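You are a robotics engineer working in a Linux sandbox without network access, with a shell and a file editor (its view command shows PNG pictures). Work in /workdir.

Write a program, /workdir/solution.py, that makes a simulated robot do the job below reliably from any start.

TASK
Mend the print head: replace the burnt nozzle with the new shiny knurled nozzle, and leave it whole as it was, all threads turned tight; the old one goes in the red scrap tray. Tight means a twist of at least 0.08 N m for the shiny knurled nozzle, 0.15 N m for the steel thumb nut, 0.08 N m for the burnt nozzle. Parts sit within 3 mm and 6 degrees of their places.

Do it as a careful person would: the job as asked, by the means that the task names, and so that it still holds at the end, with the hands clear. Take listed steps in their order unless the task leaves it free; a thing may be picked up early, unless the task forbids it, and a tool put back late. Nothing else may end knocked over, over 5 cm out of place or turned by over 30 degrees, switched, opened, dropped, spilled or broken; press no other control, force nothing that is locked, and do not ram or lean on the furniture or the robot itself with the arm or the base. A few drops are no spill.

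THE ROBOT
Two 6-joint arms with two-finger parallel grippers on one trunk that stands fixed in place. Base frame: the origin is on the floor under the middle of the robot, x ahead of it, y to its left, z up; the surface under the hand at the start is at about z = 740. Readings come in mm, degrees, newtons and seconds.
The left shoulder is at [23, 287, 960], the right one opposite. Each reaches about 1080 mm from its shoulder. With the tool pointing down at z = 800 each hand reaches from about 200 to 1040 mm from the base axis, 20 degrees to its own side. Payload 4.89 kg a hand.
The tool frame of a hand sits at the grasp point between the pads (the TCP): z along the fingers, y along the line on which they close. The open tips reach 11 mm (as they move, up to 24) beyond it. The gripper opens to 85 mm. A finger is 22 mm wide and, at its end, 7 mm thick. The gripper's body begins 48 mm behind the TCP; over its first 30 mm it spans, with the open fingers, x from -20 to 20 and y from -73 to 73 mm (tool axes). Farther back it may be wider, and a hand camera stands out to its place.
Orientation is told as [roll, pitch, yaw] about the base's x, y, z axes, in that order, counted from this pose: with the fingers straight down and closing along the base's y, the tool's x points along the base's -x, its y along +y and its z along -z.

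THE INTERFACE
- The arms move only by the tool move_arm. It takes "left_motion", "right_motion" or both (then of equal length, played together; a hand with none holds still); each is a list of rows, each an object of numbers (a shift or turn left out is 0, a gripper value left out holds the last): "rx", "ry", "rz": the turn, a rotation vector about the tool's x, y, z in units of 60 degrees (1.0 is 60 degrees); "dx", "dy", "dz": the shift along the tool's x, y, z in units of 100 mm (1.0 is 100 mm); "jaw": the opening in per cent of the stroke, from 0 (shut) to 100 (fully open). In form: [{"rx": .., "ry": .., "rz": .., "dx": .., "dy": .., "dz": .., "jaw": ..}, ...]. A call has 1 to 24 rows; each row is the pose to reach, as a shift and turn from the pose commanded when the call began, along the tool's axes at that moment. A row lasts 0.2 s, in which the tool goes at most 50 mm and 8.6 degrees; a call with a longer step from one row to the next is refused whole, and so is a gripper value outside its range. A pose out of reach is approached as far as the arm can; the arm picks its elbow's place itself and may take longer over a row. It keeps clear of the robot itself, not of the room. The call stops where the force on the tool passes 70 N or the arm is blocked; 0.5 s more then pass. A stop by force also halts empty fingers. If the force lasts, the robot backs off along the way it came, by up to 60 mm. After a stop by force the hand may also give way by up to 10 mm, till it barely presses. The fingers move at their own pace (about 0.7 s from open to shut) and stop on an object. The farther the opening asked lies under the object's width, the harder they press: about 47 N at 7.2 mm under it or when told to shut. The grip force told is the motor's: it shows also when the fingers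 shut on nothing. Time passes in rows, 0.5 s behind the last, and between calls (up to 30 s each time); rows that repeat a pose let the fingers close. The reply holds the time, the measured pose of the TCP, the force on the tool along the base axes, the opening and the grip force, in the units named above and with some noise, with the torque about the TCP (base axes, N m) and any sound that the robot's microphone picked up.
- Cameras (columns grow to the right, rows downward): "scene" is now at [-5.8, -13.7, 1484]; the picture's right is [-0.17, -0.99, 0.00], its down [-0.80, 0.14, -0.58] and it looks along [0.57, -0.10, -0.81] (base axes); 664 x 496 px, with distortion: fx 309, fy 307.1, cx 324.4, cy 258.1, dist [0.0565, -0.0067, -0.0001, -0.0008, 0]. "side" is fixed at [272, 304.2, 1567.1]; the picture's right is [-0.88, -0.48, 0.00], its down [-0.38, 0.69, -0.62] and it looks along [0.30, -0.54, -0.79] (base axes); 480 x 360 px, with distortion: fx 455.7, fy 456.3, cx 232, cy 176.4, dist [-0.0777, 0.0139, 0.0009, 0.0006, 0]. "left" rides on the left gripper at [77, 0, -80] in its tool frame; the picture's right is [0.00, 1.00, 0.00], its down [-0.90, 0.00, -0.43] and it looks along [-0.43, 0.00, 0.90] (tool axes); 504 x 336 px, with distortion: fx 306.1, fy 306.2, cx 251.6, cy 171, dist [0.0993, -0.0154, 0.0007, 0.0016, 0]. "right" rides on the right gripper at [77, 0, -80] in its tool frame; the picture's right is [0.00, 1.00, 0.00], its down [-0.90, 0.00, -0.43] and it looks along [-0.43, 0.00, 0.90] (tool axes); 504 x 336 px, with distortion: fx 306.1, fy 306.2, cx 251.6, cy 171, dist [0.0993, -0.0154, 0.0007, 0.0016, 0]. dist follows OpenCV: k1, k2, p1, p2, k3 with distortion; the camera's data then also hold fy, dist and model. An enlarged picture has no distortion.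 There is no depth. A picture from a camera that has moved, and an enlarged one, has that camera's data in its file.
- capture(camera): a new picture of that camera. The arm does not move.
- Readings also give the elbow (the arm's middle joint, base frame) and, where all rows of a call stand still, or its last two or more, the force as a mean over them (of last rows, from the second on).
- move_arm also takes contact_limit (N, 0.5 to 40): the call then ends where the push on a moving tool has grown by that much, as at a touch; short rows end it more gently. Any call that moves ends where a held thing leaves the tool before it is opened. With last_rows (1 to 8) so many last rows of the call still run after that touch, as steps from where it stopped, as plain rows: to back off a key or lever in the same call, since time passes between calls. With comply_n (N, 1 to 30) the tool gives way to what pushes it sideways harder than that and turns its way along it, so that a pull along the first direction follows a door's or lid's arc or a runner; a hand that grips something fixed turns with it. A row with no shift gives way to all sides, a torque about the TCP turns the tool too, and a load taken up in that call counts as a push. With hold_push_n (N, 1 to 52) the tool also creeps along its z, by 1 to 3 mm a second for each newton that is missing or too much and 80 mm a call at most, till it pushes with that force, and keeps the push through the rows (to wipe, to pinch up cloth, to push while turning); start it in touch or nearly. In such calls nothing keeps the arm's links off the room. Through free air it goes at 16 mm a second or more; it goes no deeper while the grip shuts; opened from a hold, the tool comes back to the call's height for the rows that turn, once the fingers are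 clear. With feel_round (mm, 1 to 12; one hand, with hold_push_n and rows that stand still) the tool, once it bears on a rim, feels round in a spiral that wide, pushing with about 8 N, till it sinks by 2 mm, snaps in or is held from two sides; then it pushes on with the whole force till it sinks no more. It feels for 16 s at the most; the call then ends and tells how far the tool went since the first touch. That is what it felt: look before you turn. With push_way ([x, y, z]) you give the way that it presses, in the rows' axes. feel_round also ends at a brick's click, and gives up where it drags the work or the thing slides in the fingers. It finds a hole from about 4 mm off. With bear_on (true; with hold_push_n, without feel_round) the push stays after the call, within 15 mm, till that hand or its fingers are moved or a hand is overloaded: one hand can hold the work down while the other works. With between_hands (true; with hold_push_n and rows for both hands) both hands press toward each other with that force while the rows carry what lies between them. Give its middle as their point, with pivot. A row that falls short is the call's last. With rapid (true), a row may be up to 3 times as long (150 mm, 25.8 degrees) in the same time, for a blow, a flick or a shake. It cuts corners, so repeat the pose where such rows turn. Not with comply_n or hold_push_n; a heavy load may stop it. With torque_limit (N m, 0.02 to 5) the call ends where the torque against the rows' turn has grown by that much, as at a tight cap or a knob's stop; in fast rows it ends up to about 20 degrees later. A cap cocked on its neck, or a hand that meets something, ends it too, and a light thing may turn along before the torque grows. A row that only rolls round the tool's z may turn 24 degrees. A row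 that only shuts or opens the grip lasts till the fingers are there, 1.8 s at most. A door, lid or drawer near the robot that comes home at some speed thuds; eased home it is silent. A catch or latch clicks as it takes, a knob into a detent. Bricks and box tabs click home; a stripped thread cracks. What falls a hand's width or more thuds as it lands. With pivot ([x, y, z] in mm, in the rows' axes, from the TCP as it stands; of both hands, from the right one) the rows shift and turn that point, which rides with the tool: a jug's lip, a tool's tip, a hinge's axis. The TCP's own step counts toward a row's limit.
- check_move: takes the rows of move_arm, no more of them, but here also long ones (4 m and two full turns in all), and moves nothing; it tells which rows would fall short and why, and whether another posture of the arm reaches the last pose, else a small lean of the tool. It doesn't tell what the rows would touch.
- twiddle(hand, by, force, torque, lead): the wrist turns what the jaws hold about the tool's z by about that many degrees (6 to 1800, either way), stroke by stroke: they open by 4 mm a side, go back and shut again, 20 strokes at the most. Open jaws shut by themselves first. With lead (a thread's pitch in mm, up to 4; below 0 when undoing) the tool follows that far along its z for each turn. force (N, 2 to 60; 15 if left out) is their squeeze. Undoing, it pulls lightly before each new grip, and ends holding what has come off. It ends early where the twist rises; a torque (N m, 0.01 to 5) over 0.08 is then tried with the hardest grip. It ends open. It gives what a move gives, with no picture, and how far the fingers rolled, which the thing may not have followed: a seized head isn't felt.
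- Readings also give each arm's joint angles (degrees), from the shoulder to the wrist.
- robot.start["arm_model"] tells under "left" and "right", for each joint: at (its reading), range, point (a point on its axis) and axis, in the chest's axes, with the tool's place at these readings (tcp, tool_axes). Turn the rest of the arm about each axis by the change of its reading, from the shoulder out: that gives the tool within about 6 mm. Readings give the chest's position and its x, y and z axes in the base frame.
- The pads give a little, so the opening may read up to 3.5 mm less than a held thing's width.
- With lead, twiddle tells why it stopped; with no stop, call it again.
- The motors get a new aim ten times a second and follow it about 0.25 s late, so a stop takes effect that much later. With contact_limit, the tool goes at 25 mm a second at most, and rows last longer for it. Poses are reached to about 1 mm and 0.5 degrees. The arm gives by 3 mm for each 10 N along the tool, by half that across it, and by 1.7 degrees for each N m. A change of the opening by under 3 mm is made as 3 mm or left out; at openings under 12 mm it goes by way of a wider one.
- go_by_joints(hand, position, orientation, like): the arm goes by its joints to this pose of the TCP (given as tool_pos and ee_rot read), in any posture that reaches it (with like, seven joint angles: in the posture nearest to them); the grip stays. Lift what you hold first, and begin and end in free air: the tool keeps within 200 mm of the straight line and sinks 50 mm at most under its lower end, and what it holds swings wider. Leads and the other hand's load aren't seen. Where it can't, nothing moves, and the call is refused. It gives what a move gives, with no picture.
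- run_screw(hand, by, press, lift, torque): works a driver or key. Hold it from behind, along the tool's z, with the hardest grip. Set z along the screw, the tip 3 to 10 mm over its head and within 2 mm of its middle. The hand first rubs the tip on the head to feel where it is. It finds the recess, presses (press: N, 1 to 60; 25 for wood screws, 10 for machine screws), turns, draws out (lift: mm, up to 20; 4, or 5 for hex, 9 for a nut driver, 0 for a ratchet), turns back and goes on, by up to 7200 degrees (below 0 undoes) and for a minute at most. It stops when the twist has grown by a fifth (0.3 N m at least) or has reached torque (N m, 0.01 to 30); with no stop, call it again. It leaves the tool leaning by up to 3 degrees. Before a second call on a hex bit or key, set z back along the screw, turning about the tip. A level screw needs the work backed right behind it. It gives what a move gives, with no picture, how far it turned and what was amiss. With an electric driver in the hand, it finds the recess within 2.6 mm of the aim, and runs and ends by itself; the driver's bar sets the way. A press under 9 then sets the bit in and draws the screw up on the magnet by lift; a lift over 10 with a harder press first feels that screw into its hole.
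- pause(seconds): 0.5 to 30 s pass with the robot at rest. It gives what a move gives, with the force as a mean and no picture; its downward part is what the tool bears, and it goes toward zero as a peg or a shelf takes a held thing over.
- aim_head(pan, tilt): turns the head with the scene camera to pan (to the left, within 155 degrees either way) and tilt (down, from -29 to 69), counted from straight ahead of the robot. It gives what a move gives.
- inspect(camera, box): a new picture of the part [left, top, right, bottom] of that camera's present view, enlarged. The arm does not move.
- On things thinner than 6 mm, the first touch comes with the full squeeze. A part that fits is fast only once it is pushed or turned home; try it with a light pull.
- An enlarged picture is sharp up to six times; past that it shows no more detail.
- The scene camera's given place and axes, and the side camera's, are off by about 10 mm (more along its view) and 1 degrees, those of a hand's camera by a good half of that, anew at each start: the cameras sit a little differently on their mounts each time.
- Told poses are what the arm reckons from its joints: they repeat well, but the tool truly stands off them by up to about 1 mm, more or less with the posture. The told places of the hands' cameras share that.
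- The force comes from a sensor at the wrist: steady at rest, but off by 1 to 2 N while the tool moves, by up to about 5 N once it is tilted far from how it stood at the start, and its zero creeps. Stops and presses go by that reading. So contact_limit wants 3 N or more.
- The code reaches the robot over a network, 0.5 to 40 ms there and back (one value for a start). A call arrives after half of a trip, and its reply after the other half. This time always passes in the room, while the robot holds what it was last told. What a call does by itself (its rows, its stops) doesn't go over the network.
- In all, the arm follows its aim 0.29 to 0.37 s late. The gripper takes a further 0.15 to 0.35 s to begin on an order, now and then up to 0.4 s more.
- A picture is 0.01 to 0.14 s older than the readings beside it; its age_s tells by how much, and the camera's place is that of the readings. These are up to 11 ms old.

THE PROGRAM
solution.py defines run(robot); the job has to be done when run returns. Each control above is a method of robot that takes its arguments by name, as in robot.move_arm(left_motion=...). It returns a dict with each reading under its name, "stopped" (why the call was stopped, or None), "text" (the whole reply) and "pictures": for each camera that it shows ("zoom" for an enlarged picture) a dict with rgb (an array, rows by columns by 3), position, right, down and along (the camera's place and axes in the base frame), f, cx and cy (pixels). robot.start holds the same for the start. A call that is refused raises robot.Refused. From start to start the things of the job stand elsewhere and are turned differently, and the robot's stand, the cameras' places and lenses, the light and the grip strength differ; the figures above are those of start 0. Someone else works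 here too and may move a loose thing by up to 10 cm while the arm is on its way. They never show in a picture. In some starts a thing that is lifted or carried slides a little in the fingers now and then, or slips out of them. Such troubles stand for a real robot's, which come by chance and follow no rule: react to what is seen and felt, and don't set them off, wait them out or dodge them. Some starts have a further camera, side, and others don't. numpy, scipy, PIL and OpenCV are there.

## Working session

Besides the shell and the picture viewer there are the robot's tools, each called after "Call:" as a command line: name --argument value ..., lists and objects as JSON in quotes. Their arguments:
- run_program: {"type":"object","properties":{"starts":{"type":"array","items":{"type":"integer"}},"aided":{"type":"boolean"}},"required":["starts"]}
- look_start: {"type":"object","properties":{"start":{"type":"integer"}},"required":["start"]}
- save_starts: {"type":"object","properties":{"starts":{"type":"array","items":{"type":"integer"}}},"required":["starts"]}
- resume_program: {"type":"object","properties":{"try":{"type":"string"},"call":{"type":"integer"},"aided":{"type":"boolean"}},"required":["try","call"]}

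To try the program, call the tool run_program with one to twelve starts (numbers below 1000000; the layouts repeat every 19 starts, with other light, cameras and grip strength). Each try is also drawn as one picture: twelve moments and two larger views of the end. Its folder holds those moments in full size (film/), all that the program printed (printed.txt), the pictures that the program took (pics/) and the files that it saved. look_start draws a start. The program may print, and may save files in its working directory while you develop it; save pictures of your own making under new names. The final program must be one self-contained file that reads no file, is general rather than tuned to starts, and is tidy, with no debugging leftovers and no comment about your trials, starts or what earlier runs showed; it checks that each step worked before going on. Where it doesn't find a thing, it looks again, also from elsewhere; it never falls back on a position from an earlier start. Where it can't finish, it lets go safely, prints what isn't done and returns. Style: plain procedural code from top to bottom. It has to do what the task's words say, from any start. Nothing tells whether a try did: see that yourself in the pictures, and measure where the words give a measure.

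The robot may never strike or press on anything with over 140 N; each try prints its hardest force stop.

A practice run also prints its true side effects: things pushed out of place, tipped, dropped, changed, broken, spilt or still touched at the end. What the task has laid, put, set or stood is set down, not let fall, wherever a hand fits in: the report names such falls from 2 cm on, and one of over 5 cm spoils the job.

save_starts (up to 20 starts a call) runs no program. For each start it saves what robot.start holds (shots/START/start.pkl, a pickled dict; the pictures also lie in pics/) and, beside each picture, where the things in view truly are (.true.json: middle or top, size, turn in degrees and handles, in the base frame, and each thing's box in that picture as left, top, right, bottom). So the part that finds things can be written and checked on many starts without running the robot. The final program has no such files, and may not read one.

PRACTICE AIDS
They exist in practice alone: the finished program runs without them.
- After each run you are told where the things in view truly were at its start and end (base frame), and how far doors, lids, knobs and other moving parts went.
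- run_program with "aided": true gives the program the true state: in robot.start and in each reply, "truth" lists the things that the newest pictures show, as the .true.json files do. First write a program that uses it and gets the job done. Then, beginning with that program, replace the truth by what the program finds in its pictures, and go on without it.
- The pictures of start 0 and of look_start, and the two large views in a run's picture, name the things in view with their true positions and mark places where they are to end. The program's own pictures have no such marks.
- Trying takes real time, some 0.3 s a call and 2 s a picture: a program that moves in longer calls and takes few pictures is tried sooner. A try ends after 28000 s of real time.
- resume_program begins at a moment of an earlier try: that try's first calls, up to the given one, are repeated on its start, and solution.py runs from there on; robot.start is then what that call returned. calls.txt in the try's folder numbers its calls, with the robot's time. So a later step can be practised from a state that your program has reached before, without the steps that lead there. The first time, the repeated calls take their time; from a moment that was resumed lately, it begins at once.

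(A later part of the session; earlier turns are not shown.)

```bash
cd /workdir; cat > lib.py <<'E'
import numpy as np, cv2
from scipy.spatial.transform import Rotation as Rot
R0=np.diag([-1.,1.,-1.])
def rot_of(rpy): return Rot.from_euler('xyz',rpy,degrees=True).as_matrix()@R0
def rpy_of(R): return Rot.from_matrix(R@R0.T).as_euler('xyz',degrees=True)
E
cat > solution.py <<'E'
import numpy as np, cv2
from scipy.spatial.transform import Rotation as Rot
R0=np.diag([-1.,1.,-1.])
def rot_of(rpy): return Rot.from_euler('xyz',rpy,degrees=True).as_matrix()@R0
def run(robot):
    s=robot.start
    r=robot.inspect(camera='scene',box=[315,112,450,215]); print(r['text'])
    r=robot.inspect(camera='scene',box=[315,112,385,165]);
    r=robot.inspect(camera='scene',box=[380,112,450,165]);
    r=robot.inspect(camera='scene',box=[315,160,385,215]);
    r=robot.inspect(camera='scene',box=[380,160,450,215]);
    r=robot.inspect(camera='scene',box=[285,215,395,300]);
    print({k:v for k,v in r['pictures']['zoom'].items() if k!='rgb'}, r['pictures']['zoom']['rgb'].shape)
    r=robot.go_by_joints(hand='left',position=[590,130,960],orientation=[0,0,0]); print(r['text'])
    r=robot.capture(camera='left'); print(r['text'])
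    r=robot.inspect(camera='left',box=[150,50,350,200]);
    r=robot.go_by_joints(hand='left',position=[640,130,980],orientation=[0,-35,0]); print(r['text'])
    r=robot.capture(camera='left')
    r=robot.move_arm(left_motion=[{'dz':0.1}]); print(r['text']); print(r.keys(), r['pictures'].keys())
E
```

```text
(no output)
```

Call:
run_program --starts '[1]' --aided true

```text
start 1: the program ran to its end; ended at 4 s after 12 calls; force stops 0; side effects: none; picture: runs/003_start1/film.png
truly, at the start (base frame, mm): cooling duct middle [615.0, 90.0, 824.0], turned -90.0 degrees; shiny knurled nozzle middle [489.0, 79.0, 747.0], turned 51.0 degrees; silicone sock middle [615.0, 113.0, 831.0], turned -90.0 degrees; steel thumb nut middle [615.0, 59.0, 826.0], turned -90.0 degrees; burnt nozzle middle [615.0, 113.0, 831.0], turned -90.0 degrees; red scrap tray top [495.0, 180.0, 744.0], turned -90.0 degrees; sun gear middle [542.0, -130.0, 776.0], turned -90.0 degrees; planet gear middle [473.0, -170.0, 751.0], turned -79.0 degrees; planet gear middle [473.0, -95.0, 751.0], turned -90.0 degrees; hand crank middle [540.0, -227.0, 757.0], turned -94.0 degrees; ring gear middle [660.0, -140.0, 746.0], turned -90.0 degrees; planet gear middle [473.0, -245.0, 751.0], turned -68.0 degrees; nozzle stand middle [500.0, 5.0, 752.0], turned -90.0 degrees; scrap tray middle [495.0, 180.0, 752.0], turned -90.0 degrees; gearbox base middle [655.0, -326.0, 769.0], turned -90.0 degrees
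truly, at the end (base frame, mm): cooling duct middle [615.0, 90.0, 824.0], turned -90.0 degrees; shiny knurled nozzle middle [489.0, 79.0, 747.0], turned 51.0 degrees; silicone sock middle [615.0, 113.0, 831.0], turned -90.0 degrees; steel thumb nut middle [615.0, 59.0, 826.0], turned -90.0 degrees; burnt nozzle middle [615.0, 113.0, 831.0], turned -90.0 degrees; red scrap tray top [495.0, 180.0, 744.0], turned -90.0 degrees; scrap tray middle [495.0, 180.0, 752.0], turned -90.0 degrees; nozzle stand middle [500.0, 5.0, 752.0], turned -90.0 degrees; print head leaflet middle [898.0, 26.0, 873.0], turned -87.0 degrees; sun gear middle [542.0, -130.0, 776.0], turned -90.0 degrees; ring gear middle [660.0, -140.0, 746.0], turned -90.0 degrees; planet gear middle [473.0, -95.0, 751.0], turned -90.0 degrees; planet gear middle [473.0, -170.0, 751.0], turned -79.0 degrees; hand crank middle [540.0, -227.0, 757.0], turned -94.0 degrees; planet gear middle [473.0, -245.0, 751.0], turned -68.0 degrees; gearbox base middle [655.0, -326.0, 769.0], turned -90.0 degrees
 [16.0, 18.2, 0.0, 96.2, 114.3, 90.2, 16.0]
left_elbow: [186.0, 377.0, 1364.0]
right_tool_pos: [543.3, -138.2, 1118.2]
right_ee_rot: [-0.1, 0.0, -0.1]
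right_contact_force: [0.6, -0.4, -0.2]
right_moment: [0.05, 0.09, 0.0]
right_gripper_width: 85.1
right_finger_force: 0.0
right_joint angles: [16.4, 7.0, 0.0, 86.2, 93.2, 90.1, 16.6]
right_elbow: [108.1, -399.0, 1382.0]
chest position: [0.0, -0.2, 960.0]
chest axes: [[1.0, -0.0002, 0.0], [0.0002, 1.0, 0.0001], [0.0, -0.0001, 1.0]]
head pan, tilt: [12.9, 51.1]
taken
time_s: 3.5
left_tool_pos: [639.9, 130.2, 980.5]
left_ee_rot: [-0.1, -34.9, 0.1]
left_contact_force: [-0.4, 0.1, -2.4]
left_moment: [-0.03, -0.29, -0.05]
left_gripper_width: 85.1
left_finger_force: 0.1
left_joint angles: [18.6, 16.5, 0.0, 112.0, 161.9, 100.5, 15.5]
left_elbow: [172.1, 374.9, 1368.1]
right_tool_pos: [543.6, -137.4, 1118.1]
right_ee_rot: [-0.1, 0.0, -0.1]
right_contact_force: [0.4, -0.1, -0.2]
right_moment: [0.01, 0.06, -0.01]
right_gripper_width: 85.1
right_finger_force: 0.0
right_joint angles: [16.5, 7.1, 0.0, 86.1, 93.2, 90.1, 16.6]
right_elbow: [108.1, -397.9, 1382.1]
chest position: [0.1, -0.1, 960.0]
chest axes: [[1.0, 0.0, 0.0], [0.0, 1.0, 0.0], [0.0, 0.0, 1.0]]
head pan, tilt: [12.9, 51.1]
time_s: 4.3
left_tool_pos: [645.5, 130.2, 972.0]
left_ee_rot: [0.0, -34.9, 0.1]
left_contact_force: [-0.8, 0.1, -1.3]
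left_moment: [-0.03, -0.26, -0.05]
left_gripper_width: 85.1
left_finger_force: 0.1
left_joint angles: [18.4, 17.8, 0.0, 111.7, 162.9, 100.4, 15.4]
left_elbow: [180.8, 372.0, 1365.0]
right_tool_pos: [543.6, -137.4, 1118.1]
right_ee_rot: [-0.1, 0.0, -0.1]
right_contact_force: [0.5, -0.1, -0.3]
right_moment: [0.0, 0.06, 0.0]
right_gripper_width: 85.1
right_finger_force: 0.1
right_joint angles: [16.5, 7.1, 0.0, 86.1, 93.2, 90.1, 16.6]
right_elbow: [108.1, -397.9, 1382.1]
left joints allow a turn about the tool's z of: [190.0, -160.0]
chest position: [0.1, -0.1, 960.0]
chest axes: [[1.0, 0.0, 0.0], [0.0, 1.0, 0.0], [0.0, 0.0, 1.0]]
head pan, tilt: [12.9, 51.1]
dict_keys(['stopped', 'text', 'time_s', 'left_tool_pos', 'left_ee_rot', 'left_contact_force', 'left_moment', 'left_gripper_width', 'left_finger_force', 'left_joint angles', 'left_elbow', 'right_tool_pos', 'right_ee_rot', 'right_contact_force', 'right_moment', 'right_gripper_width', 'right_finger_force', 'right_joint angles', 'right_elbow', "left joints allow a turn about the tool's z of", 'chest position', 'chest axes', 'head pan, tilt', 'truth', 'pictures']) dict_keys([])
```

```bash
cd /workdir; ls -R runs/003_start1; cat runs/003_start1/calls.txt; head -30 runs/003_start1/printed.txt; grep position runs/003_start1/printed.txt | head; cat runs/003_start1/pics/*zoom.json
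```

```text
runs/003_start1:
calls.txt
film
film.png
pics
printed.txt
solution.py

runs/003_start1/film:
00_0s.png
01_0s.png
02_0s.png
03_0s.png
04_0s.png
05_0s.png
06_4s.png
07_4s.png
08_4s.png
09_4s.png
10_4s.png
11_4s.png

runs/003_start1/pics:
000_left.json
000_left.png
000_right.json
000_right.png
000_scene.json
000_scene.png
000_side.json
000_side.png
001_zoom.json
001_zoom.png
002_zoom.json
002_zoom.png
003_zoom.json
003_zoom.png
004_zoom.json
004_zoom.png
005_zoom.json
005_zoom.png
006_zoom.json
006_zoom.png
008_left.json
008_left.png
009_zoom.json
009_zoom.png
011_left.json
011_left.png
1 0.1 s inspect
2 0.1 s inspect
3 0.1 s inspect
4 0.1 s inspect
5 0.1 s inspect
6 0.2 s inspect
7 1.6 s go_by_joints
8 1.7 s capture
9 1.7 s inspect
10 3.5 s go_by_joints
11 3.5 s capture
12 4.3 s move_arm
4.87 times; it has an f, cx and cy of its own
{'position': array([  -2.7,   19.2, 1488.9]), 'right': array([ 0.2241, -0.9746,  0.    ]), 'down': array([-0.7581, -0.1743, -0.6284]), 'along': array([ 0.6124,  0.1408, -0.7779]), 'f': 1791.6, 'cx': 241.3, 'cy': 252.2, 'age_s': 0.106} (498, 664, 3)
time_s: 1.6
left_tool_pos: [590.0, 129.4, 960.0]
left_ee_rot: [0.2, 0.0, 0.0]
left_contact_force: [0.0, 0.7, 0.0]
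left_moment: [-0.11, 0.02, 0.01]
left_gripper_width: 85.1
left_finger_force: 0.1
left_joint angles: [16.0, 18.2, 0.0, 96.2, 114.3, 90.2, 16.0]
left_elbow: [186.0, 377.0, 1364.0]
right_tool_pos: [543.3, -138.2, 1118.2]
right_ee_rot: [-0.1, 0.0, -0.1]
right_contact_force: [0.6, -0.4, -0.2]
right_moment: [0.05, 0.09, 0.0]
right_gripper_width: 85.1
right_finger_force: 0.0
right_joint angles: [16.4, 7.0, 0.0, 86.2, 93.2, 90.1, 16.6]
right_elbow: [108.1, -399.0, 1382.0]
chest position: [0.0, -0.2, 960.0]
chest axes: [[1.0, -0.0002, 0.0], [0.0002, 1.0, 0.0001], [0.0, -0.0001, 1.0]]
head pan, tilt: [12.9, 51.1]
taken
time_s: 3.5
left_tool_pos: [639.9, 130.2, 980.5]
left_ee_rot: [-0.1, -34.9, 0.1]
left_contact_force: [-0.4, 0.1, -2.4]
left_moment: [-0.03, -0.29, -0.05]
left_gripper_width: 85.1
left_finger_force: 0.1
{'position': array([  -2.7,   19.2, 1488.9]), 'right': array([ 0.2241, -0.9746,  0.    ]), 'down': array([-0.7581, -0.1743, -0.6284]), 'along': array([ 0.6124,  0.1408, -0.7779]), 'f': 1791.6, 'cx': 241.3, 'cy': 252.2, 'age_s': 0.106} (498, 664, 3)
chest position: [0.0, -0.2, 960.0]
chest position: [0.1, -0.1, 960.0]
chest position: [0.1, -0.1, 960.0]
dict_keys(['stopped', 'text', 'time_s', 'left_tool_pos', 'left_ee_rot', 'left_contact_force', 'left_moment', 'left_gripper_width', 'left_finger_force', 'left_joint angles', 'left_elbow', 'right_tool_pos', 'right_ee_rot', 'right_contact_force', 'right_moment', 'right_gripper_width', 'right_finger_force', 'right_joint angles', 'right_elbow', "left joints allow a turn about the tool's z of", 'chest position', 'chest axes', 'head pan, tilt', 'truth', 'pictures']) dict_keys([])
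{"position": [-2.7, 19.2, 1488.9], "right": [0.2241, -0.9746, 0.0], "down": [-0.7581, -0.1743, -0.6284], "along": [0.6124, 0.1408, -0.7779], "f": 1497.3, "cx": 51.6, "cy": 707.2, "age_s": 0.095}{"position": [-2.7, 19.2, 1488.9], "right": [0.2241, -0.9746, 0.0], "down": [-0.7581, -0.1743, -0.6284], "along": [0.6124, 0.1408, -0.7779], "f": 2932.0, "cx": 89.3, "cy": 1385.1, "age_s": 0.115}{"position": [-2.7, 19.2, 1488.9], "right": [0.2241, -0.9746, 0.0], "down": [-0.7581, -0.1743, -0.6284], "along": [0.6124, 0.1408, -0.7779], "f": 2911.7, "cx": -515.7, "cy": 1373.8, "age_s": 0.112}{"position": [-2.7, 19.2, 1488.9], "right": [0.2241, -0.9746, 0.0], "down": [-0.7581, -0.1743, -0.6284], "along": [0.6124, 0.1408, -0.7779], "f": 2791.6, "cx": 100.1, "cy": 891.0, "age_s": 0.089}{"position": [-2.7, 19.2, 1488.9], "right": [0.2241, -0.9746, 0.0], "down": [-0.7581, -0.1743, -0.6284], "along": [0.6124, 0.1408, -0.7779], "f": 2779.4, "cx": -480.5, "cy": 886.4, "age_s": 0.119}{"position": [-2.7, 19.2, 1488.9], "right": [0.2241, -0.9746, 0.0], "down": [-0.7581, -0.1743, -0.6284], "along": [0.6124, 0.1408, -0.7779], "f": 1791.6, "cx": 241.3, "cy": 252.2, "age_s": 0.106}{"position": [513.9, 130.0, 1040.1], "right": [0.0007, 1.0, 0.0029], "down": [0.9026, -0.0018, 0.4305], "along": [0.4305, 0.0023, -0.9026], "f": 684.6, "cx": 255.6, "cy": 266.8, "age_s": 0.096}
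```

View /workdir/runs/003_start1/pics/001_zoom.png

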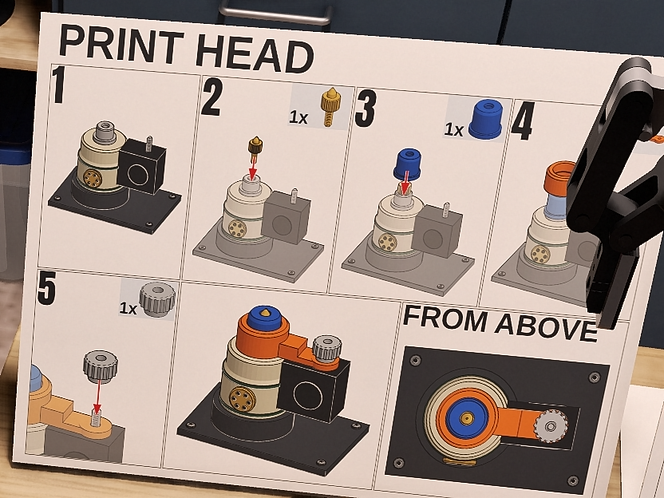

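View /workdir/runs/003_start1/pics/006_zoom.png

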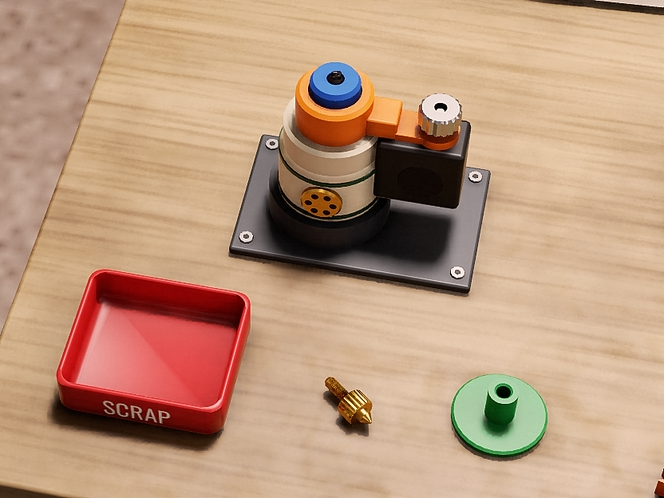

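View /workdir/runs/003_start1/pics/009_zoom.png

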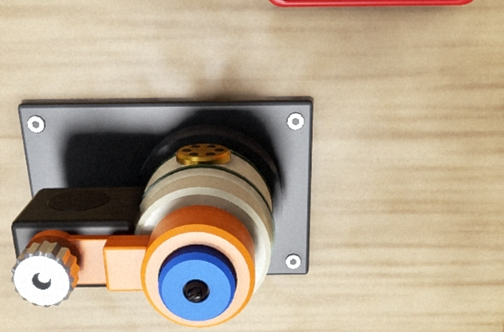

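View /workdir/runs/003_start1/pics/011_left.png

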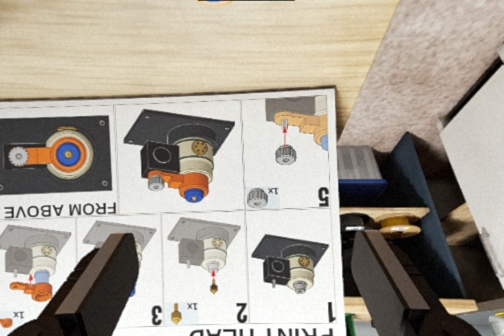

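View /workdir/runs/003_start1/film.png

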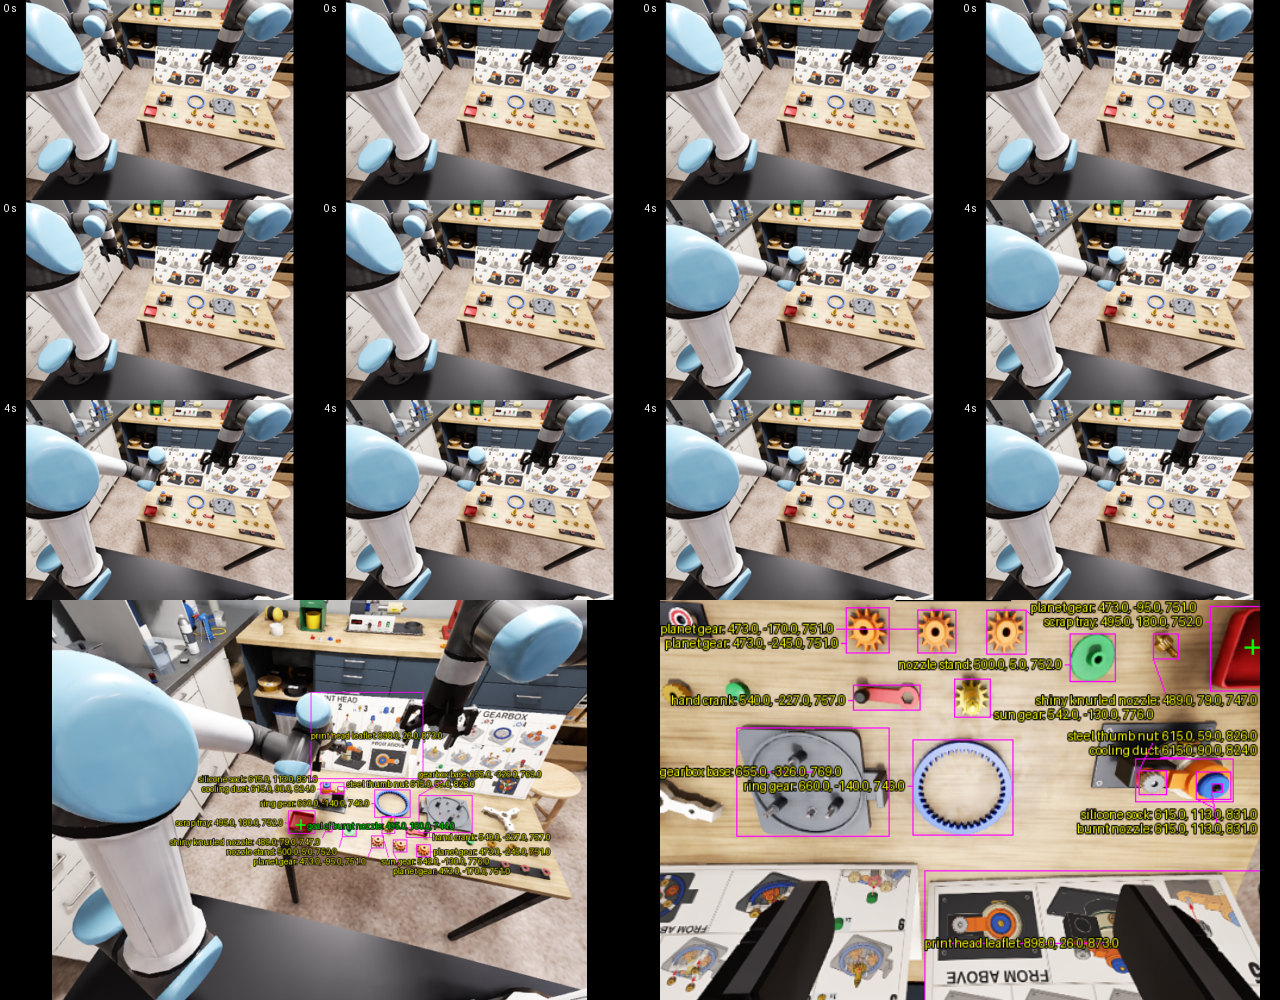

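```bash
cd /workdir; cat > lib.py <<'E'
import numpy as np, cv2, pickle
from scipy.spatial.transform import Rotation as Rot
np.set_printoptions(precision=2,suppress=True,linewidth=160)
R0=np.diag([-1.,1.,-1.])
def rot_of(rpy): return Rot.from_euler('xyz',rpy,degrees=True).as_matrix()@R0
def rpy_of(R): return Rot.from_matrix(R@R0.T).as_euler('xyz',degrees=True)
G={}
H='left'
def init(robot):
    G['robot']=robot; G['last']=robot.start; G['truth']={}
    note(robot.start)
def note(r):
    G['last']=r
    for t in r.get('truth',[]) or []:
        G['truth'][t['name']]=t
    return r
def call(name,**k):
    return note(getattr(G['robot'],name)(**k))
def pos(h=None): return np.array(G['last'][(h or H)+'_tool_pos'])
def ori(h=None): return rot_of(G['last'][(h or H)+'_ee_rot'])
def show(tag='',h=None):
    r=G['last'];h=h or H
    extra=[l for l in r['text'].split('\n') if not (l.startswith(('left_','right_','chest','head pan','time_s','left joints','right joints')))]
    print(tag,'t',r['time_s'],'p',r[h+'_tool_pos'],'r',r[h+'_ee_rot'],'F',r[h+'_contact_force'],'M',r[h+'_moment'],'w',r[h+'_gripper_width'],'gf',r[h+'_finger_force'],'stop',r['stopped'],extra)
def rows_to(p,R,step=40,turn=8,jaw=None,h=None,hold=0):
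    p0,Rc=pos(h),ori(h)
    d=Rc.T@(np.array(p,float)-p0); rv=np.degrees(Rot.from_matrix(Rc.T@R).as_rotvec())
    n=max(1,int(np.ceil(max(np.linalg.norm(d)/step,np.linalg.norm(rv)/turn))))
    rows=[]
    for i in range(1,n+1):
        f=i/n
        row=dict(zip(['dx','dy','dz','rx','ry','rz'],[float(v) for v in np.r_[d*f/100,rv*f/60]]))
        if jaw is not None: row['jaw']=float(np.clip(jaw/0.85,0,100))
        rows.append(row)
    return rows+[rows[-1]]*hold
def move(p,R=None,step=40,turn=8,jaw=None,h=None,hold=0,**k):
    h=h or H
    R=ori(h) if R is None else R
    while True:
        rows=rows_to(p,R,step,turn,jaw,h,hold)
        r=call('move_arm',**{h+'_motion':rows[:24]},**k)
        if len(rows)<=24 or r['stopped']: return r
def grip(w,h=None,n=1,**k):
    return call('move_arm',**{(h or H)+'_motion':[{'jaw':float(np.clip(w/0.85,0,100))}]*n},**k)
def project(cam,P):
    d=np.array(P,float)-cam['position']
    x,y=d@cam['right']/(d@cam['along']),d@cam['down']/(d@cam['along'])
    k1,k2,p1,p2,k3=cam.get('dist',np.zeros(5)); r2=x*x+y*y
    g=1+k1*r2+k2*r2*r2+k3*r2**3
    xd=x*g+2*p1*x*y+p2*(r2+2*x*x); yd=y*g+p1*(r2+2*y*y)+2*p2*x*y
    return np.array([cam['cx']+cam['f']*xd,cam['cy']+cam.get('fy',cam['f'])*yd])
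def zoom_at(P,half_mm,h=None):
    h=h or H
    cam=dict(G['robot'].start['pictures'].get(h) or G['cam'])
    R=ori(h); cam['position']=pos(h)+R@np.array([77,0,-80.]); cam['right']=R@[0,1,0.]; cam['down']=R@[-.902,0,-.4314]; cam['along']=R@[-.4314,0,.902]
    u=project(cam,P); hw=max(28,half_mm*cam['f']/((np.array(P)-cam['position'])@cam['along']))
    box=[u[0]-1.5*hw,u[1]-hw,u[0]+1.5*hw,u[1]+hw]
    box=[int(max(0,box[0])),int(max(0,box[1])),int(min(504,box[2])),int(min(336,box[3]))]
    return call('inspect',camera=h,box=box)['pictures']['zoom']
def look_from(P,dist,R,h=None):
    along=R@np.array([-.4314,0,.902])
    c=np.array(P,float)-dist*along
    return move(c-R@np.array([77,0,-80.]),R,hold=1,h=h)
E
cat > exp.py <<'E'
def run(robot):
    init(robot)
    head=np.array([615,113,831.])
    move([560,260,900],rot_of([0,0,0])); show('a')
    for w in [85,60,45,35,28,22,15,8,0]:
        grip(w); show('grip %d'%w)
        move([600,230,772]); 
        move([600,230,745],step=1.2,contact_limit=4); show('touch')
        call('pause',seconds=0.6); show('  rest')
        move([600,230,785])
    grip(85)
    move([600,230,950])
    look_from([489,79,747],200,rot_of([0,0,0])); show('v'); call('capture',camera='left'); zoom_at([489,79,747],22)
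    zoom_at([500,5,752],30)
    move([520,90,950])
    look_from([615,90,825],220,rot_of([0,-35,0])); show('v'); call('capture',camera='left'); zoom_at([615,90,820],40)
    move([590,90,950])
    look_from([615,90,825],190,rot_of([0,15,0])); show('v'); call('capture',camera='left'); zoom_at([615,90,825],34)
E
cat lib.py exp.py > solution.py
```

```text
(no output)
```

Call:
run_program --starts '[1]' --aided true

```text
start 1: the program crashed; ended at 70 s after 50 calls; force stops 0; side effects: none; picture: runs/004_start1/film.png
truly, at the start (base frame, mm): cooling duct middle [615.0, 90.0, 824.0], turned -90.0 degrees; shiny knurled nozzle middle [489.0, 79.0, 747.0], turned 51.0 degrees; silicone sock middle [615.0, 113.0, 831.0], turned -90.0 degrees; steel thumb nut middle [615.0, 59.0, 826.0], turned -90.0 degrees; burnt nozzle middle [615.0, 113.0, 831.0], turned -90.0 degrees; red scrap tray top [495.0, 180.0, 744.0], turned -90.0 degrees; sun gear middle [542.0, -130.0, 776.0], turned -90.0 degrees; planet gear middle [473.0, -170.0, 751.0], turned -79.0 degrees; planet gear middle [473.0, -95.0, 751.0], turned -90.0 degrees; hand crank middle [540.0, -227.0, 757.0], turned -94.0 degrees; ring gear middle [660.0, -140.0, 746.0], turned -90.0 degrees; planet gear middle [473.0, -245.0, 751.0], turned -68.0 degrees; nozzle stand middle [500.0, 5.0, 752.0], turned -90.0 degrees; scrap tray middle [495.0, 180.0, 752.0], turned -90.0 degrees; gearbox base middle [655.0, -326.0, 769.0], turned -90.0 degrees
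truly, at the end (base frame, mm): cooling duct middle [615.0, 90.0, 824.0], turned -90.0 degrees; shiny knurled nozzle middle [489.0, 79.0, 747.0], turned 51.0 degrees; silicone sock middle [615.0, 113.0, 831.0], turned -90.0 degrees; steel thumb nut middle [615.0, 59.0, 826.0], turned -90.0 degrees; burnt nozzle middle [615.0, 113.0, 831.0], turned -90.0 degrees; red scrap tray top [495.0, 180.0, 744.0], turned -90.0 degrees; nozzle stand middle [500.0, 5.0, 752.0], turned -90.0 degrees; scrap tray middle [495.0, 180.0, 752.0], turned -90.0 degrees; planet gear middle [473.0, -95.0, 751.0], turned -90.0 degrees; sun gear middle [542.0, -130.0, 776.0], turned -90.0 degrees; planet gear middle [473.0, -170.0, 751.0], turned -79.0 degrees; ring gear middle [660.0, -140.0, 746.0], turned -90.0 degrees; hand crank middle [540.0, -227.0, 757.0], turned -94.0 degrees; planet gear middle [473.0, -245.0, 751.0], turned -68.0 degrees; print head leaflet middle [898.0, 26.0, 873.0], turned -87.0 degrees; gearbox base middle [655.0, -326.0, 769.0], turned -90.0 degrees
763.9] r [0.0, 0.1, 0.1] F [0.0, 0.4, 0.1] M [-0.05, -0.01, 0.02] w 15.2 gf 0.1 stop None []
grip 8 t 52.8 p [599.4, 229.7, 784.6] r [-0.1, 0.1, 0.1] F [-0.3, 0.5, -0.4] M [-0.05, -0.03, 0.0] w 8.8 gf 0.0 stop None []
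touch t 56.1 p [600.4, 230.2, 764.0] r [0.0, 0.1, 0.1] F [-0.4, 0.3, 0.7] M [-0.03, -0.03, 0.02] w 8.8 gf 0.1 stop stopped in row 9 (left hand): the force on the tool changed by as much as was asked; the commanded pose now lies on the row's line, as far along as the tool got ["stopped in row 9 (left hand): the force on the tool changed by as much as was asked; the commanded pose now lies on the row's line, as far along as the tool got"]
  rest t 57.2 p [600.4, 230.2, 764.0] r [-0.1, 0.1, 0.1] F [-0.5, 0.6, 0.3] M [-0.06, -0.06, 0.02] w 8.8 gf 0.1 stop None []
grip 0 t 59.3 p [600.3, 229.9, 784.9] r [-0.1, 0.1, 0.1] F [0.0, 0.7, -0.5] M [-0.1, -0.01, -0.01] w 0.0 gf 35.3 stop None []
touch t 62.5 p [600.3, 230.1, 763.7] r [0.0, 0.1, 0.1] F [0.0, 0.5, 0.5] M [-0.08, 0.01, 0.02] w 0.0 gf 35.8 stop stopped in row 9 (left hand): the force on the tool changed by as much as was asked; the commanded pose now lies on the row's line, as far along as the tool got ["stopped in row 9 (left hand): the force on the tool changed by as much as was asked; the commanded pose now lies on the row's line, as far along as the tool got"]
  rest t 63.7 p [600.3, 230.1, 763.7] r [-0.1, 0.1, 0.1] F [-0.6, 0.5, 0.2] M [-0.07, -0.08, 0.02] w 0.0 gf 35.6 stop None []
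v t 70.1 p [479.4, 80.2, 846.9] r [0.0, 0.1, 0.1] F [0.1, 0.3, -0.1] M [-0.02, 0.01, 0.0] w 85.1 gf 0.0 stop None []
Traceback (most recent call last):
  File "solution.py", line 76, in run
    look_from([489,79,747],200,rot_of([0,0,0])); show('v'); call('capture',camera='left'); zoom_at([489,79,747],22)
                                                                                           ~~~~~~~^^^^^^^^^^^^^^^^^
  File "solution.py", line 55, in zoom_at
    R=ori(h); cam['position']=pos(h)+R@np.array([77,0,-80.]); cam['right']=R@[0,1,0.]; cam['down']=R@[-.902,0,-.4314]; cam['along']=R@[-.4314,0,.902]
  File "solution.py", line 20, in ori
    def ori(h=None): return rot_of(G['last'][(h or H)+'_ee_rot'])
                                   ~~~~~~~~~^^^^^^^^^^^^^^^^^^^^
KeyError: 'left_ee_rot'
```

```bash
cd /workdir; cut -c1-170 runs/004_start1/printed.txt | head -40; cat runs/004_start1/calls.txt | tail -5
```

```text
a t 1.9 p [559.2, 259.6, 900.3] r [0.1, 0.0, 0.1] F [-0.1, 0.2, -0.2] M [-0.02, -0.01, 0.0] w 85.1 gf 0.1 stop None []
grip 85 t 2.8 p [559.3, 259.9, 900.4] r [0.0, 0.1, 0.1] F [0.0, 0.4, -0.2] M [-0.05, 0.0, -0.01] w 85.1 gf 0.0 stop None []
touch t 9.2 p [601.0, 230.0, 750.5] r [-0.1, 0.1, 0.0] F [-0.1, 0.7, 0.7] M [-0.1, -0.02, 0.0] w 85.1 gf 0.0 stop stopped in row 22 (left hand): the force on the tool cha
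  rest t 10.3 p [601.0, 229.9, 750.5] r [-0.1, 0.1, 0.1] F [-0.1, 0.8, 0.9] M [-0.1, 0.0, 0.01] w 85.1 gf 0.4 stop None []
grip 60 t 12.6 p [599.4, 229.7, 784.5] r [0.0, 0.1, 0.1] F [0.1, -0.1, -0.9] M [0.02, 0.02, -0.02] w 60.5 gf 0.0 stop None []
touch t 16.7 p [600.5, 229.5, 758.6] r [0.0, 0.1, 0.1] F [-0.4, 0.3, 0.8] M [-0.03, -0.09, 0.0] w 60.5 gf 0.1 stop stopped in row 14 (left hand): the force on the tool ch
  rest t 17.8 p [600.5, 229.6, 758.6] r [0.0, 0.1, 0.1] F [-0.4, 0.5, 0.0] M [-0.06, -0.07, 0.02] w 60.5 gf 0.0 stop None []
grip 45 t 19.9 p [599.4, 230.3, 784.7] r [0.0, 0.0, 0.1] F [0.0, 0.4, -0.8] M [-0.06, -0.01, -0.01] w 45.1 gf 0.1 stop None []
touch t 23.6 p [600.5, 230.0, 761.4] r [0.0, 0.1, 0.1] F [-0.8, 0.1, 0.9] M [0.0, -0.07, 0.01] w 45.1 gf 0.3 stop stopped in row 11 (left hand): the force on the tool cha
  rest t 24.7 p [600.6, 230.0, 761.4] r [0.0, 0.0, 0.1] F [-0.1, 0.1, 0.2] M [-0.02, -0.01, 0.01] w 45.1 gf 0.0 stop None []
grip 35 t 26.8 p [599.2, 229.5, 785.3] r [0.0, 0.0, 0.1] F [-0.1, 0.3, -0.3] M [-0.03, -0.02, 0.0] w 35.2 gf 0.0 stop None []
touch t 30.2 p [600.5, 230.2, 762.8] r [0.0, 0.1, 0.1] F [-0.1, 0.2, 0.3] M [-0.01, -0.01, 0.02] w 35.2 gf 0.0 stop stopped in row 10 (left hand): the force on the tool c
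  rest t 31.3 p [600.5, 230.3, 762.8] r [0.0, 0.0, 0.1] F [-0.1, 0.1, 0.0] M [0.0, -0.04, 0.02] w 35.2 gf 0.0 stop None []
grip 28 t 33.4 p [599.6, 230.2, 785.1] r [0.0, 0.0, 0.1] F [0.3, 0.5, -0.6] M [-0.06, 0.05, 0.0] w 28.5 gf 0.1 stop None []
touch t 36.8 p [600.5, 229.9, 763.4] r [0.0, 0.1, 0.1] F [-0.3, 0.6, 1.0] M [-0.06, -0.03, 0.02] w 28.5 gf 0.3 stop stopped in row 10 (left hand): the force on the tool c
  rest t 37.9 p [600.5, 229.9, 763.4] r [0.0, 0.0, 0.1] F [-0.2, 0.2, 0.2] M [-0.02, -0.02, 0.02] w 28.5 gf 0.0 stop None []
grip 22 t 40.0 p [599.8, 229.7, 784.7] r [0.0, 0.1, 0.1] F [-0.6, 0.4, -0.5] M [-0.05, -0.09, -0.01] w 22.4 gf 0.1 stop None []
touch t 43.3 p [600.1, 229.7, 763.8] r [0.0, 0.1, 0.1] F [0.0, 0.3, 0.6] M [-0.01, -0.03, 0.02] w 22.4 gf 0.1 stop stopped in row 10 (left hand): the force on the tool ch
  rest t 44.4 p [600.2, 229.7, 763.8] r [0.0, 0.1, 0.1] F [0.0, 0.7, 0.7] M [-0.1, -0.01, 0.01] w 22.4 gf 0.1 stop None []
grip 15 t 46.5 p [599.5, 230.7, 784.7] r [-0.1, 0.1, 0.1] F [0.1, 0.4, -0.7] M [-0.05, 0.01, 0.0] w 15.2 gf 0.2 stop None []
touch t 49.8 p [600.4, 229.6, 763.9] r [0.0, 0.1, 0.1] F [-0.1, 0.0, 0.1] M [0.01, -0.01, 0.01] w 15.2 gf 0.0 stop stopped in row 9 (left hand): the force on the tool cha
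  rest t 50.9 p [600.5, 229.6, 763.9] r [0.0, 0.1, 0.1] F [0.0, 0.4, 0.1] M [-0.05, -0.01, 0.02] w 15.2 gf 0.1 stop None []
grip 8 t 52.8 p [599.4, 229.7, 784.6] r [-0.1, 0.1, 0.1] F [-0.3, 0.5, -0.4] M [-0.05, -0.03, 0.0] w 8.8 gf 0.0 stop None []
touch t 56.1 p [600.4, 230.2, 764.0] r [0.0, 0.1, 0.1] F [-0.4, 0.3, 0.7] M [-0.03, -0.03, 0.02] w 8.8 gf 0.1 stop stopped in row 9 (left hand): the force on the tool cha
  rest t 57.2 p [600.4, 230.2, 764.0] r [-0.1, 0.1, 0.1] F [-0.5, 0.6, 0.3] M [-0.06, -0.06, 0.02] w 8.8 gf 0.1 stop None []
grip 0 t 59.3 p [600.3, 229.9, 784.9] r [-0.1, 0.1, 0.1] F [0.0, 0.7, -0.5] M [-0.1, -0.01, -0.01] w 0.0 gf 35.3 stop None []
touch t 62.5 p [600.3, 230.1, 763.7] r [0.0, 0.1, 0.1] F [0.0, 0.5, 0.5] M [-0.08, 0.01, 0.02] w 0.0 gf 35.8 stop stopped in row 9 (left hand): the force on the tool chan
  rest t 63.7 p [600.3, 230.1, 763.7] r [-0.1, 0.1, 0.1] F [-0.6, 0.5, 0.2] M [-0.07, -0.08, 0.02] w 0.0 gf 35.6 stop None []
v t 70.1 p [479.4, 80.2, 846.9] r [0.0, 0.1, 0.1] F [0.1, 0.3, -0.1] M [-0.02, 0.01, 0.0] w 85.1 gf 0.0 stop None []
Traceback (most recent call last):
  File "solution.py", line 76, in run
    look_from([489,79,747],200,rot_of([0,0,0])); show('v'); call('capture',camera='left'); zoom_at([489,79,747],22)
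                                                                                           ~~~~~~~^^^^^^^^^^^^^^^^^
  File "solution.py", line 55, in zoom_at
    R=ori(h); cam['position']=pos(h)+R@np.array([77,0,-80.]); cam['right']=R@[0,1,0.]; cam['down']=R@[-.902,0,-.4314]; cam['along']=R@[-.4314,0,.902]
  File "solution.py", line 20, in ori
46 64.5 s move_arm
47 66.4 s move_arm
48 68.0 s move_arm
49 70.1 s move_arm
50 70.1 s capture
```

```bash
cd /workdir; python3 - <<'E'
s=open('lib.py').read()
s=s.replace("    G['last']=r\n","    if 'left_ee_rot' in r: G['last']=r\n")
s=s.replace("def show(tag='',h=None):","def show(tag='',h=None):").replace("'stop',r['stopped'],extra)","'stop',(r['stopped'] or '')[:60],[e for e in extra if e!=r['stopped']])")
open('lib.py','w').write(s)
E
cat > exp.py <<'E'
def run(robot):
    init(robot)
    move([600,230,950],rot_of([0,0,0]))
    look_from([489,79,747],150,rot_of([0,0,0])); show('v'); r=call('capture',camera='left'); print(r.keys(), r['text']); zoom_at([489,79,747],22)
    zoom_at([500,5,752],30)
    move([520,90,950])
    look_from([615,90,825],200,rot_of([0,-35,0])); show('v'); call('capture',camera='left'); zoom_at([615,90,820],40)
    move([590,90,950])
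    look_from([615,90,825],190,rot_of([0,25,0])); show('v'); call('capture',camera='left'); zoom_at([615,90,825],34)
    for i in range(6):
        call('pause',seconds=0.5); show('p')
    for i in range(6):
        call('move_arm',left_motion=[{'dx':0.003}]); show('small')
    for i in range(6):
        call('move_arm',left_motion=[{'dx':0}]); show('zero')
E
cat lib.py exp.py > solution.py
```

```text
(no output)
```

Call:
run_program --starts '[1]' --aided true

```text
start 1: the program ran to its end; ended at 27 s after 31 calls; force stops 0; side effects: none; picture: runs/005_start1/film.png
truly, at the start (base frame, mm): cooling duct middle [615.0, 90.0, 824.0], turned -90.0 degrees; shiny knurled nozzle middle [489.0, 79.0, 747.0], turned 51.0 degrees; silicone sock middle [615.0, 113.0, 831.0], turned -90.0 degrees; steel thumb nut middle [615.0, 59.0, 826.0], turned -90.0 degrees; burnt nozzle middle [615.0, 113.0, 831.0], turned -90.0 degrees; red scrap tray top [495.0, 180.0, 744.0], turned -90.0 degrees; sun gear middle [542.0, -130.0, 776.0], turned -90.0 degrees; planet gear middle [473.0, -170.0, 751.0], turned -79.0 degrees; planet gear middle [473.0, -95.0, 751.0], turned -90.0 degrees; hand crank middle [540.0, -227.0, 757.0], turned -94.0 degrees; ring gear middle [660.0, -140.0, 746.0], turned -90.0 degrees; planet gear middle [473.0, -245.0, 751.0], turned -68.0 degrees; nozzle stand middle [500.0, 5.0, 752.0], turned -90.0 degrees; scrap tray middle [495.0, 180.0, 752.0], turned -90.0 degrees; gearbox base middle [655.0, -326.0, 769.0], turned -90.0 degrees
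truly, at the end (base frame, mm): cooling duct middle [615.0, 90.0, 824.0], turned -90.0 degrees; shiny knurled nozzle middle [489.0, 79.0, 747.0], turned 51.0 degrees; silicone sock middle [615.0, 113.0, 831.0], turned -90.0 degrees; steel thumb nut middle [615.0, 59.0, 826.0], turned -90.0 degrees; burnt nozzle middle [615.0, 113.0, 831.0], turned -90.0 degrees; red scrap tray top [495.0, 180.0, 744.0], turned -90.0 degrees; nozzle stand middle [500.0, 5.0, 752.0], turned -90.0 degrees; scrap tray middle [495.0, 180.0, 752.0], turned -90.0 degrees; print head leaflet middle [898.0, 26.0, 873.0], turned -87.0 degrees; ring gear middle [660.0, -140.0, 746.0], turned -90.0 degrees; sun gear middle [542.0, -130.0, 776.0], turned -90.0 degrees; planet gear middle [473.0, -95.0, 751.0], turned -90.0 degrees; planet gear middle [473.0, -170.0, 751.0], turned -79.0 degrees; hand crank middle [540.0, -227.0, 757.0], turned -94.0 degrees; planet gear middle [473.0, -245.0, 751.0], turned -68.0 degrees; gearbox base middle [655.0, -326.0, 769.0], turned -90.0 degrees
0, 0.0] F [-0.1, 0.8, -0.1] M [-0.1, -0.02, 0.01] w 85.1 gf 0.0 stop  []
dict_keys(['stopped', 'text', 'taken', 'truth', 'pictures']) taken
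v t 7.5 p [550.1, 90.0, 900.8] r [0.1, -35.1, -0.3] F [-0.5, 0.1, -1.4] M [-0.05, -0.24, -0.06] w 85.1 gf 0.0 stop  []
v t 11.1 p [649.3, 90.1, 910.1] r [-0.1, 24.9, -0.1] F [0.2, 1.0, 0.2] M [-0.07, 0.05, 0.1] w 85.1 gf 0.1 stop  []
p t 12.1 p [649.3, 90.1, 910.0] r [-0.1, 24.9, -0.1] F [0.3, 0.9, 0.4] M [-0.07, 0.06, 0.1] w 85.1 gf 0.0 stop  []
p t 13.1 p [649.3, 90.1, 910.0] r [-0.1, 24.9, -0.1] F [0.1, 0.8, 0.3] M [-0.07, 0.03, 0.08] w 85.1 gf 0.1 stop  []
p t 14.1 p [649.3, 90.1, 910.0] r [-0.1, 24.9, -0.1] F [0.4, 0.8, 0.3] M [-0.06, 0.07, 0.08] w 85.1 gf 0.0 stop  []
p t 15.1 p [649.3, 90.1, 910.0] r [-0.1, 24.9, -0.1] F [0.4, 0.9, 0.2] M [-0.07, 0.09, 0.09] w 85.1 gf 0.0 stop  []
p t 16.1 p [649.3, 90.1, 910.0] r [-0.1, 24.9, -0.1] F [0.2, 0.7, 0.5] M [-0.05, 0.03, 0.08] w 85.1 gf 0.0 stop  []
p t 17.1 p [649.3, 90.1, 910.0] r [-0.1, 24.9, -0.1] F [0.2, 0.7, 0.4] M [-0.06, 0.03, 0.07] w 85.1 gf 0.0 stop  []
small t 18.0 p [649.3, 90.1, 910.0] r [-0.1, 24.9, -0.1] F [0.4, 0.7, -0.1] M [-0.06, 0.08, 0.08] w 85.1 gf 0.0 stop  []
small t 18.8 p [649.3, 90.1, 910.0] r [-0.1, 24.9, -0.1] F [0.3, 0.7, 0.4] M [-0.05, 0.02, 0.07] w 85.1 gf 0.0 stop  []
small t 19.7 p [649.3, 90.1, 910.0] r [-0.1, 24.9, -0.1] F [0.4, 0.5, 0.2] M [-0.02, 0.07, 0.07] w 85.1 gf 0.2 stop  []
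small t 20.6 p [648.2, 89.9, 910.0] r [-0.1, 24.9, -0.1] F [0.4, 1.1, 0.4] M [-0.1, 0.07, 0.1] w 85.1 gf 0.0 stop  []
small t 21.4 p [648.2, 90.0, 910.0] r [-0.1, 24.9, -0.1] F [0.4, 0.9, 0.4] M [-0.08, 0.06, 0.09] w 85.1 gf 0.1 stop  []
small t 22.3 p [648.2, 90.0, 910.0] r [-0.1, 24.9, -0.1] F [0.1, 0.7, 0.5] M [-0.06, 0.03, 0.08] w 85.1 gf 0.1 stop  []
zero t 23.1 p [648.2, 90.0, 910.0] r [-0.1, 24.9, -0.1] F [0.4, 1.1, 0.4] M [-0.11, 0.06, 0.1] w 85.1 gf 0.1 stop  []
zero t 24.0 p [648.2, 90.0, 910.0] r [-0.1, 24.9, -0.1] F [0.4, 1.0, 0.2] M [-0.09, 0.08, 0.1] w 85.1 gf 0.1 stop  []
zero t 24.8 p [648.2, 90.0, 910.0] r [-0.1, 24.9, -0.1] F [0.3, 0.8, 0.4] M [-0.06, 0.05, 0.08] w 85.1 gf 0.1 stop  []
zero t 25.7 p [648.2, 90.0, 910.0] r [-0.1, 24.9, -0.1] F [0.4, 0.7, 0.4] M [-0.05, 0.07, 0.08] w 85.1 gf 0.1 stop  []
zero t 26.5 p [648.2, 90.0, 910.0] r [-0.1, 24.9, -0.1] F [0.4, 0.9, 0.4] M [-0.07, 0.05, 0.09] w 85.1 gf 0.0 stop  []
zero t 27.4 p [648.2, 90.0, 910.0] r [-0.1, 24.9, -0.1] F [0.2, 0.9, 0.1] M [-0.09, 0.04, 0.09] w 85.1 gf 0.1 stop  []
```

```bash
cd /workdir; ls runs/005_start1/pics/*.png; cat > mont.py <<'E'
import sys,cv2,numpy as np
out=sys.argv[1]; cols=int(sys.argv[2]); fs=sys.argv[3:]
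ims=[cv2.imread(f) for f in fs]
W=max(i.shape[1] for i in ims); Hh=max(i.shape[0] for i in ims)
rows=(len(ims)+cols-1)//cols
M=np.zeros((rows*Hh,cols*W,3),np.uint8)
for k,(i,f) in enumerate(zip(ims,fs)):
    y,x=k//cols*Hh,k%cols*W
    M[y:y+i.shape[0],x:x+i.shape[1]]=i
    cv2.putText(M,f.split('/')[1][:14]+' '+f.split('/')[-1][:-4] if '/' in f else f,(x+3,y+12),0,0.4,(255,0,255),1)
cv2.imwrite(out,M)
E
python3 mont.py m.png 3 runs/005_start1/pics/0[01][1-9]*.png runs/005_start1/pics/010*.png 2>&1 || python3 mont.py m.png 3 runs/005_start1/pics/0[01][1-9]*.png
```

```text
runs/005_start1/pics/000_left.png
runs/005_start1/pics/000_right.png
runs/005_start1/pics/000_scene.png
runs/005_start1/pics/000_side.png
runs/005_start1/pics/003_left.png
runs/005_start1/pics/004_zoom.png
runs/005_start1/pics/005_zoom.png
runs/005_start1/pics/009_left.png
runs/005_start1/pics/010_zoom.png
runs/005_start1/pics/014_left.png
runs/005_start1/pics/015_zoom.png
```

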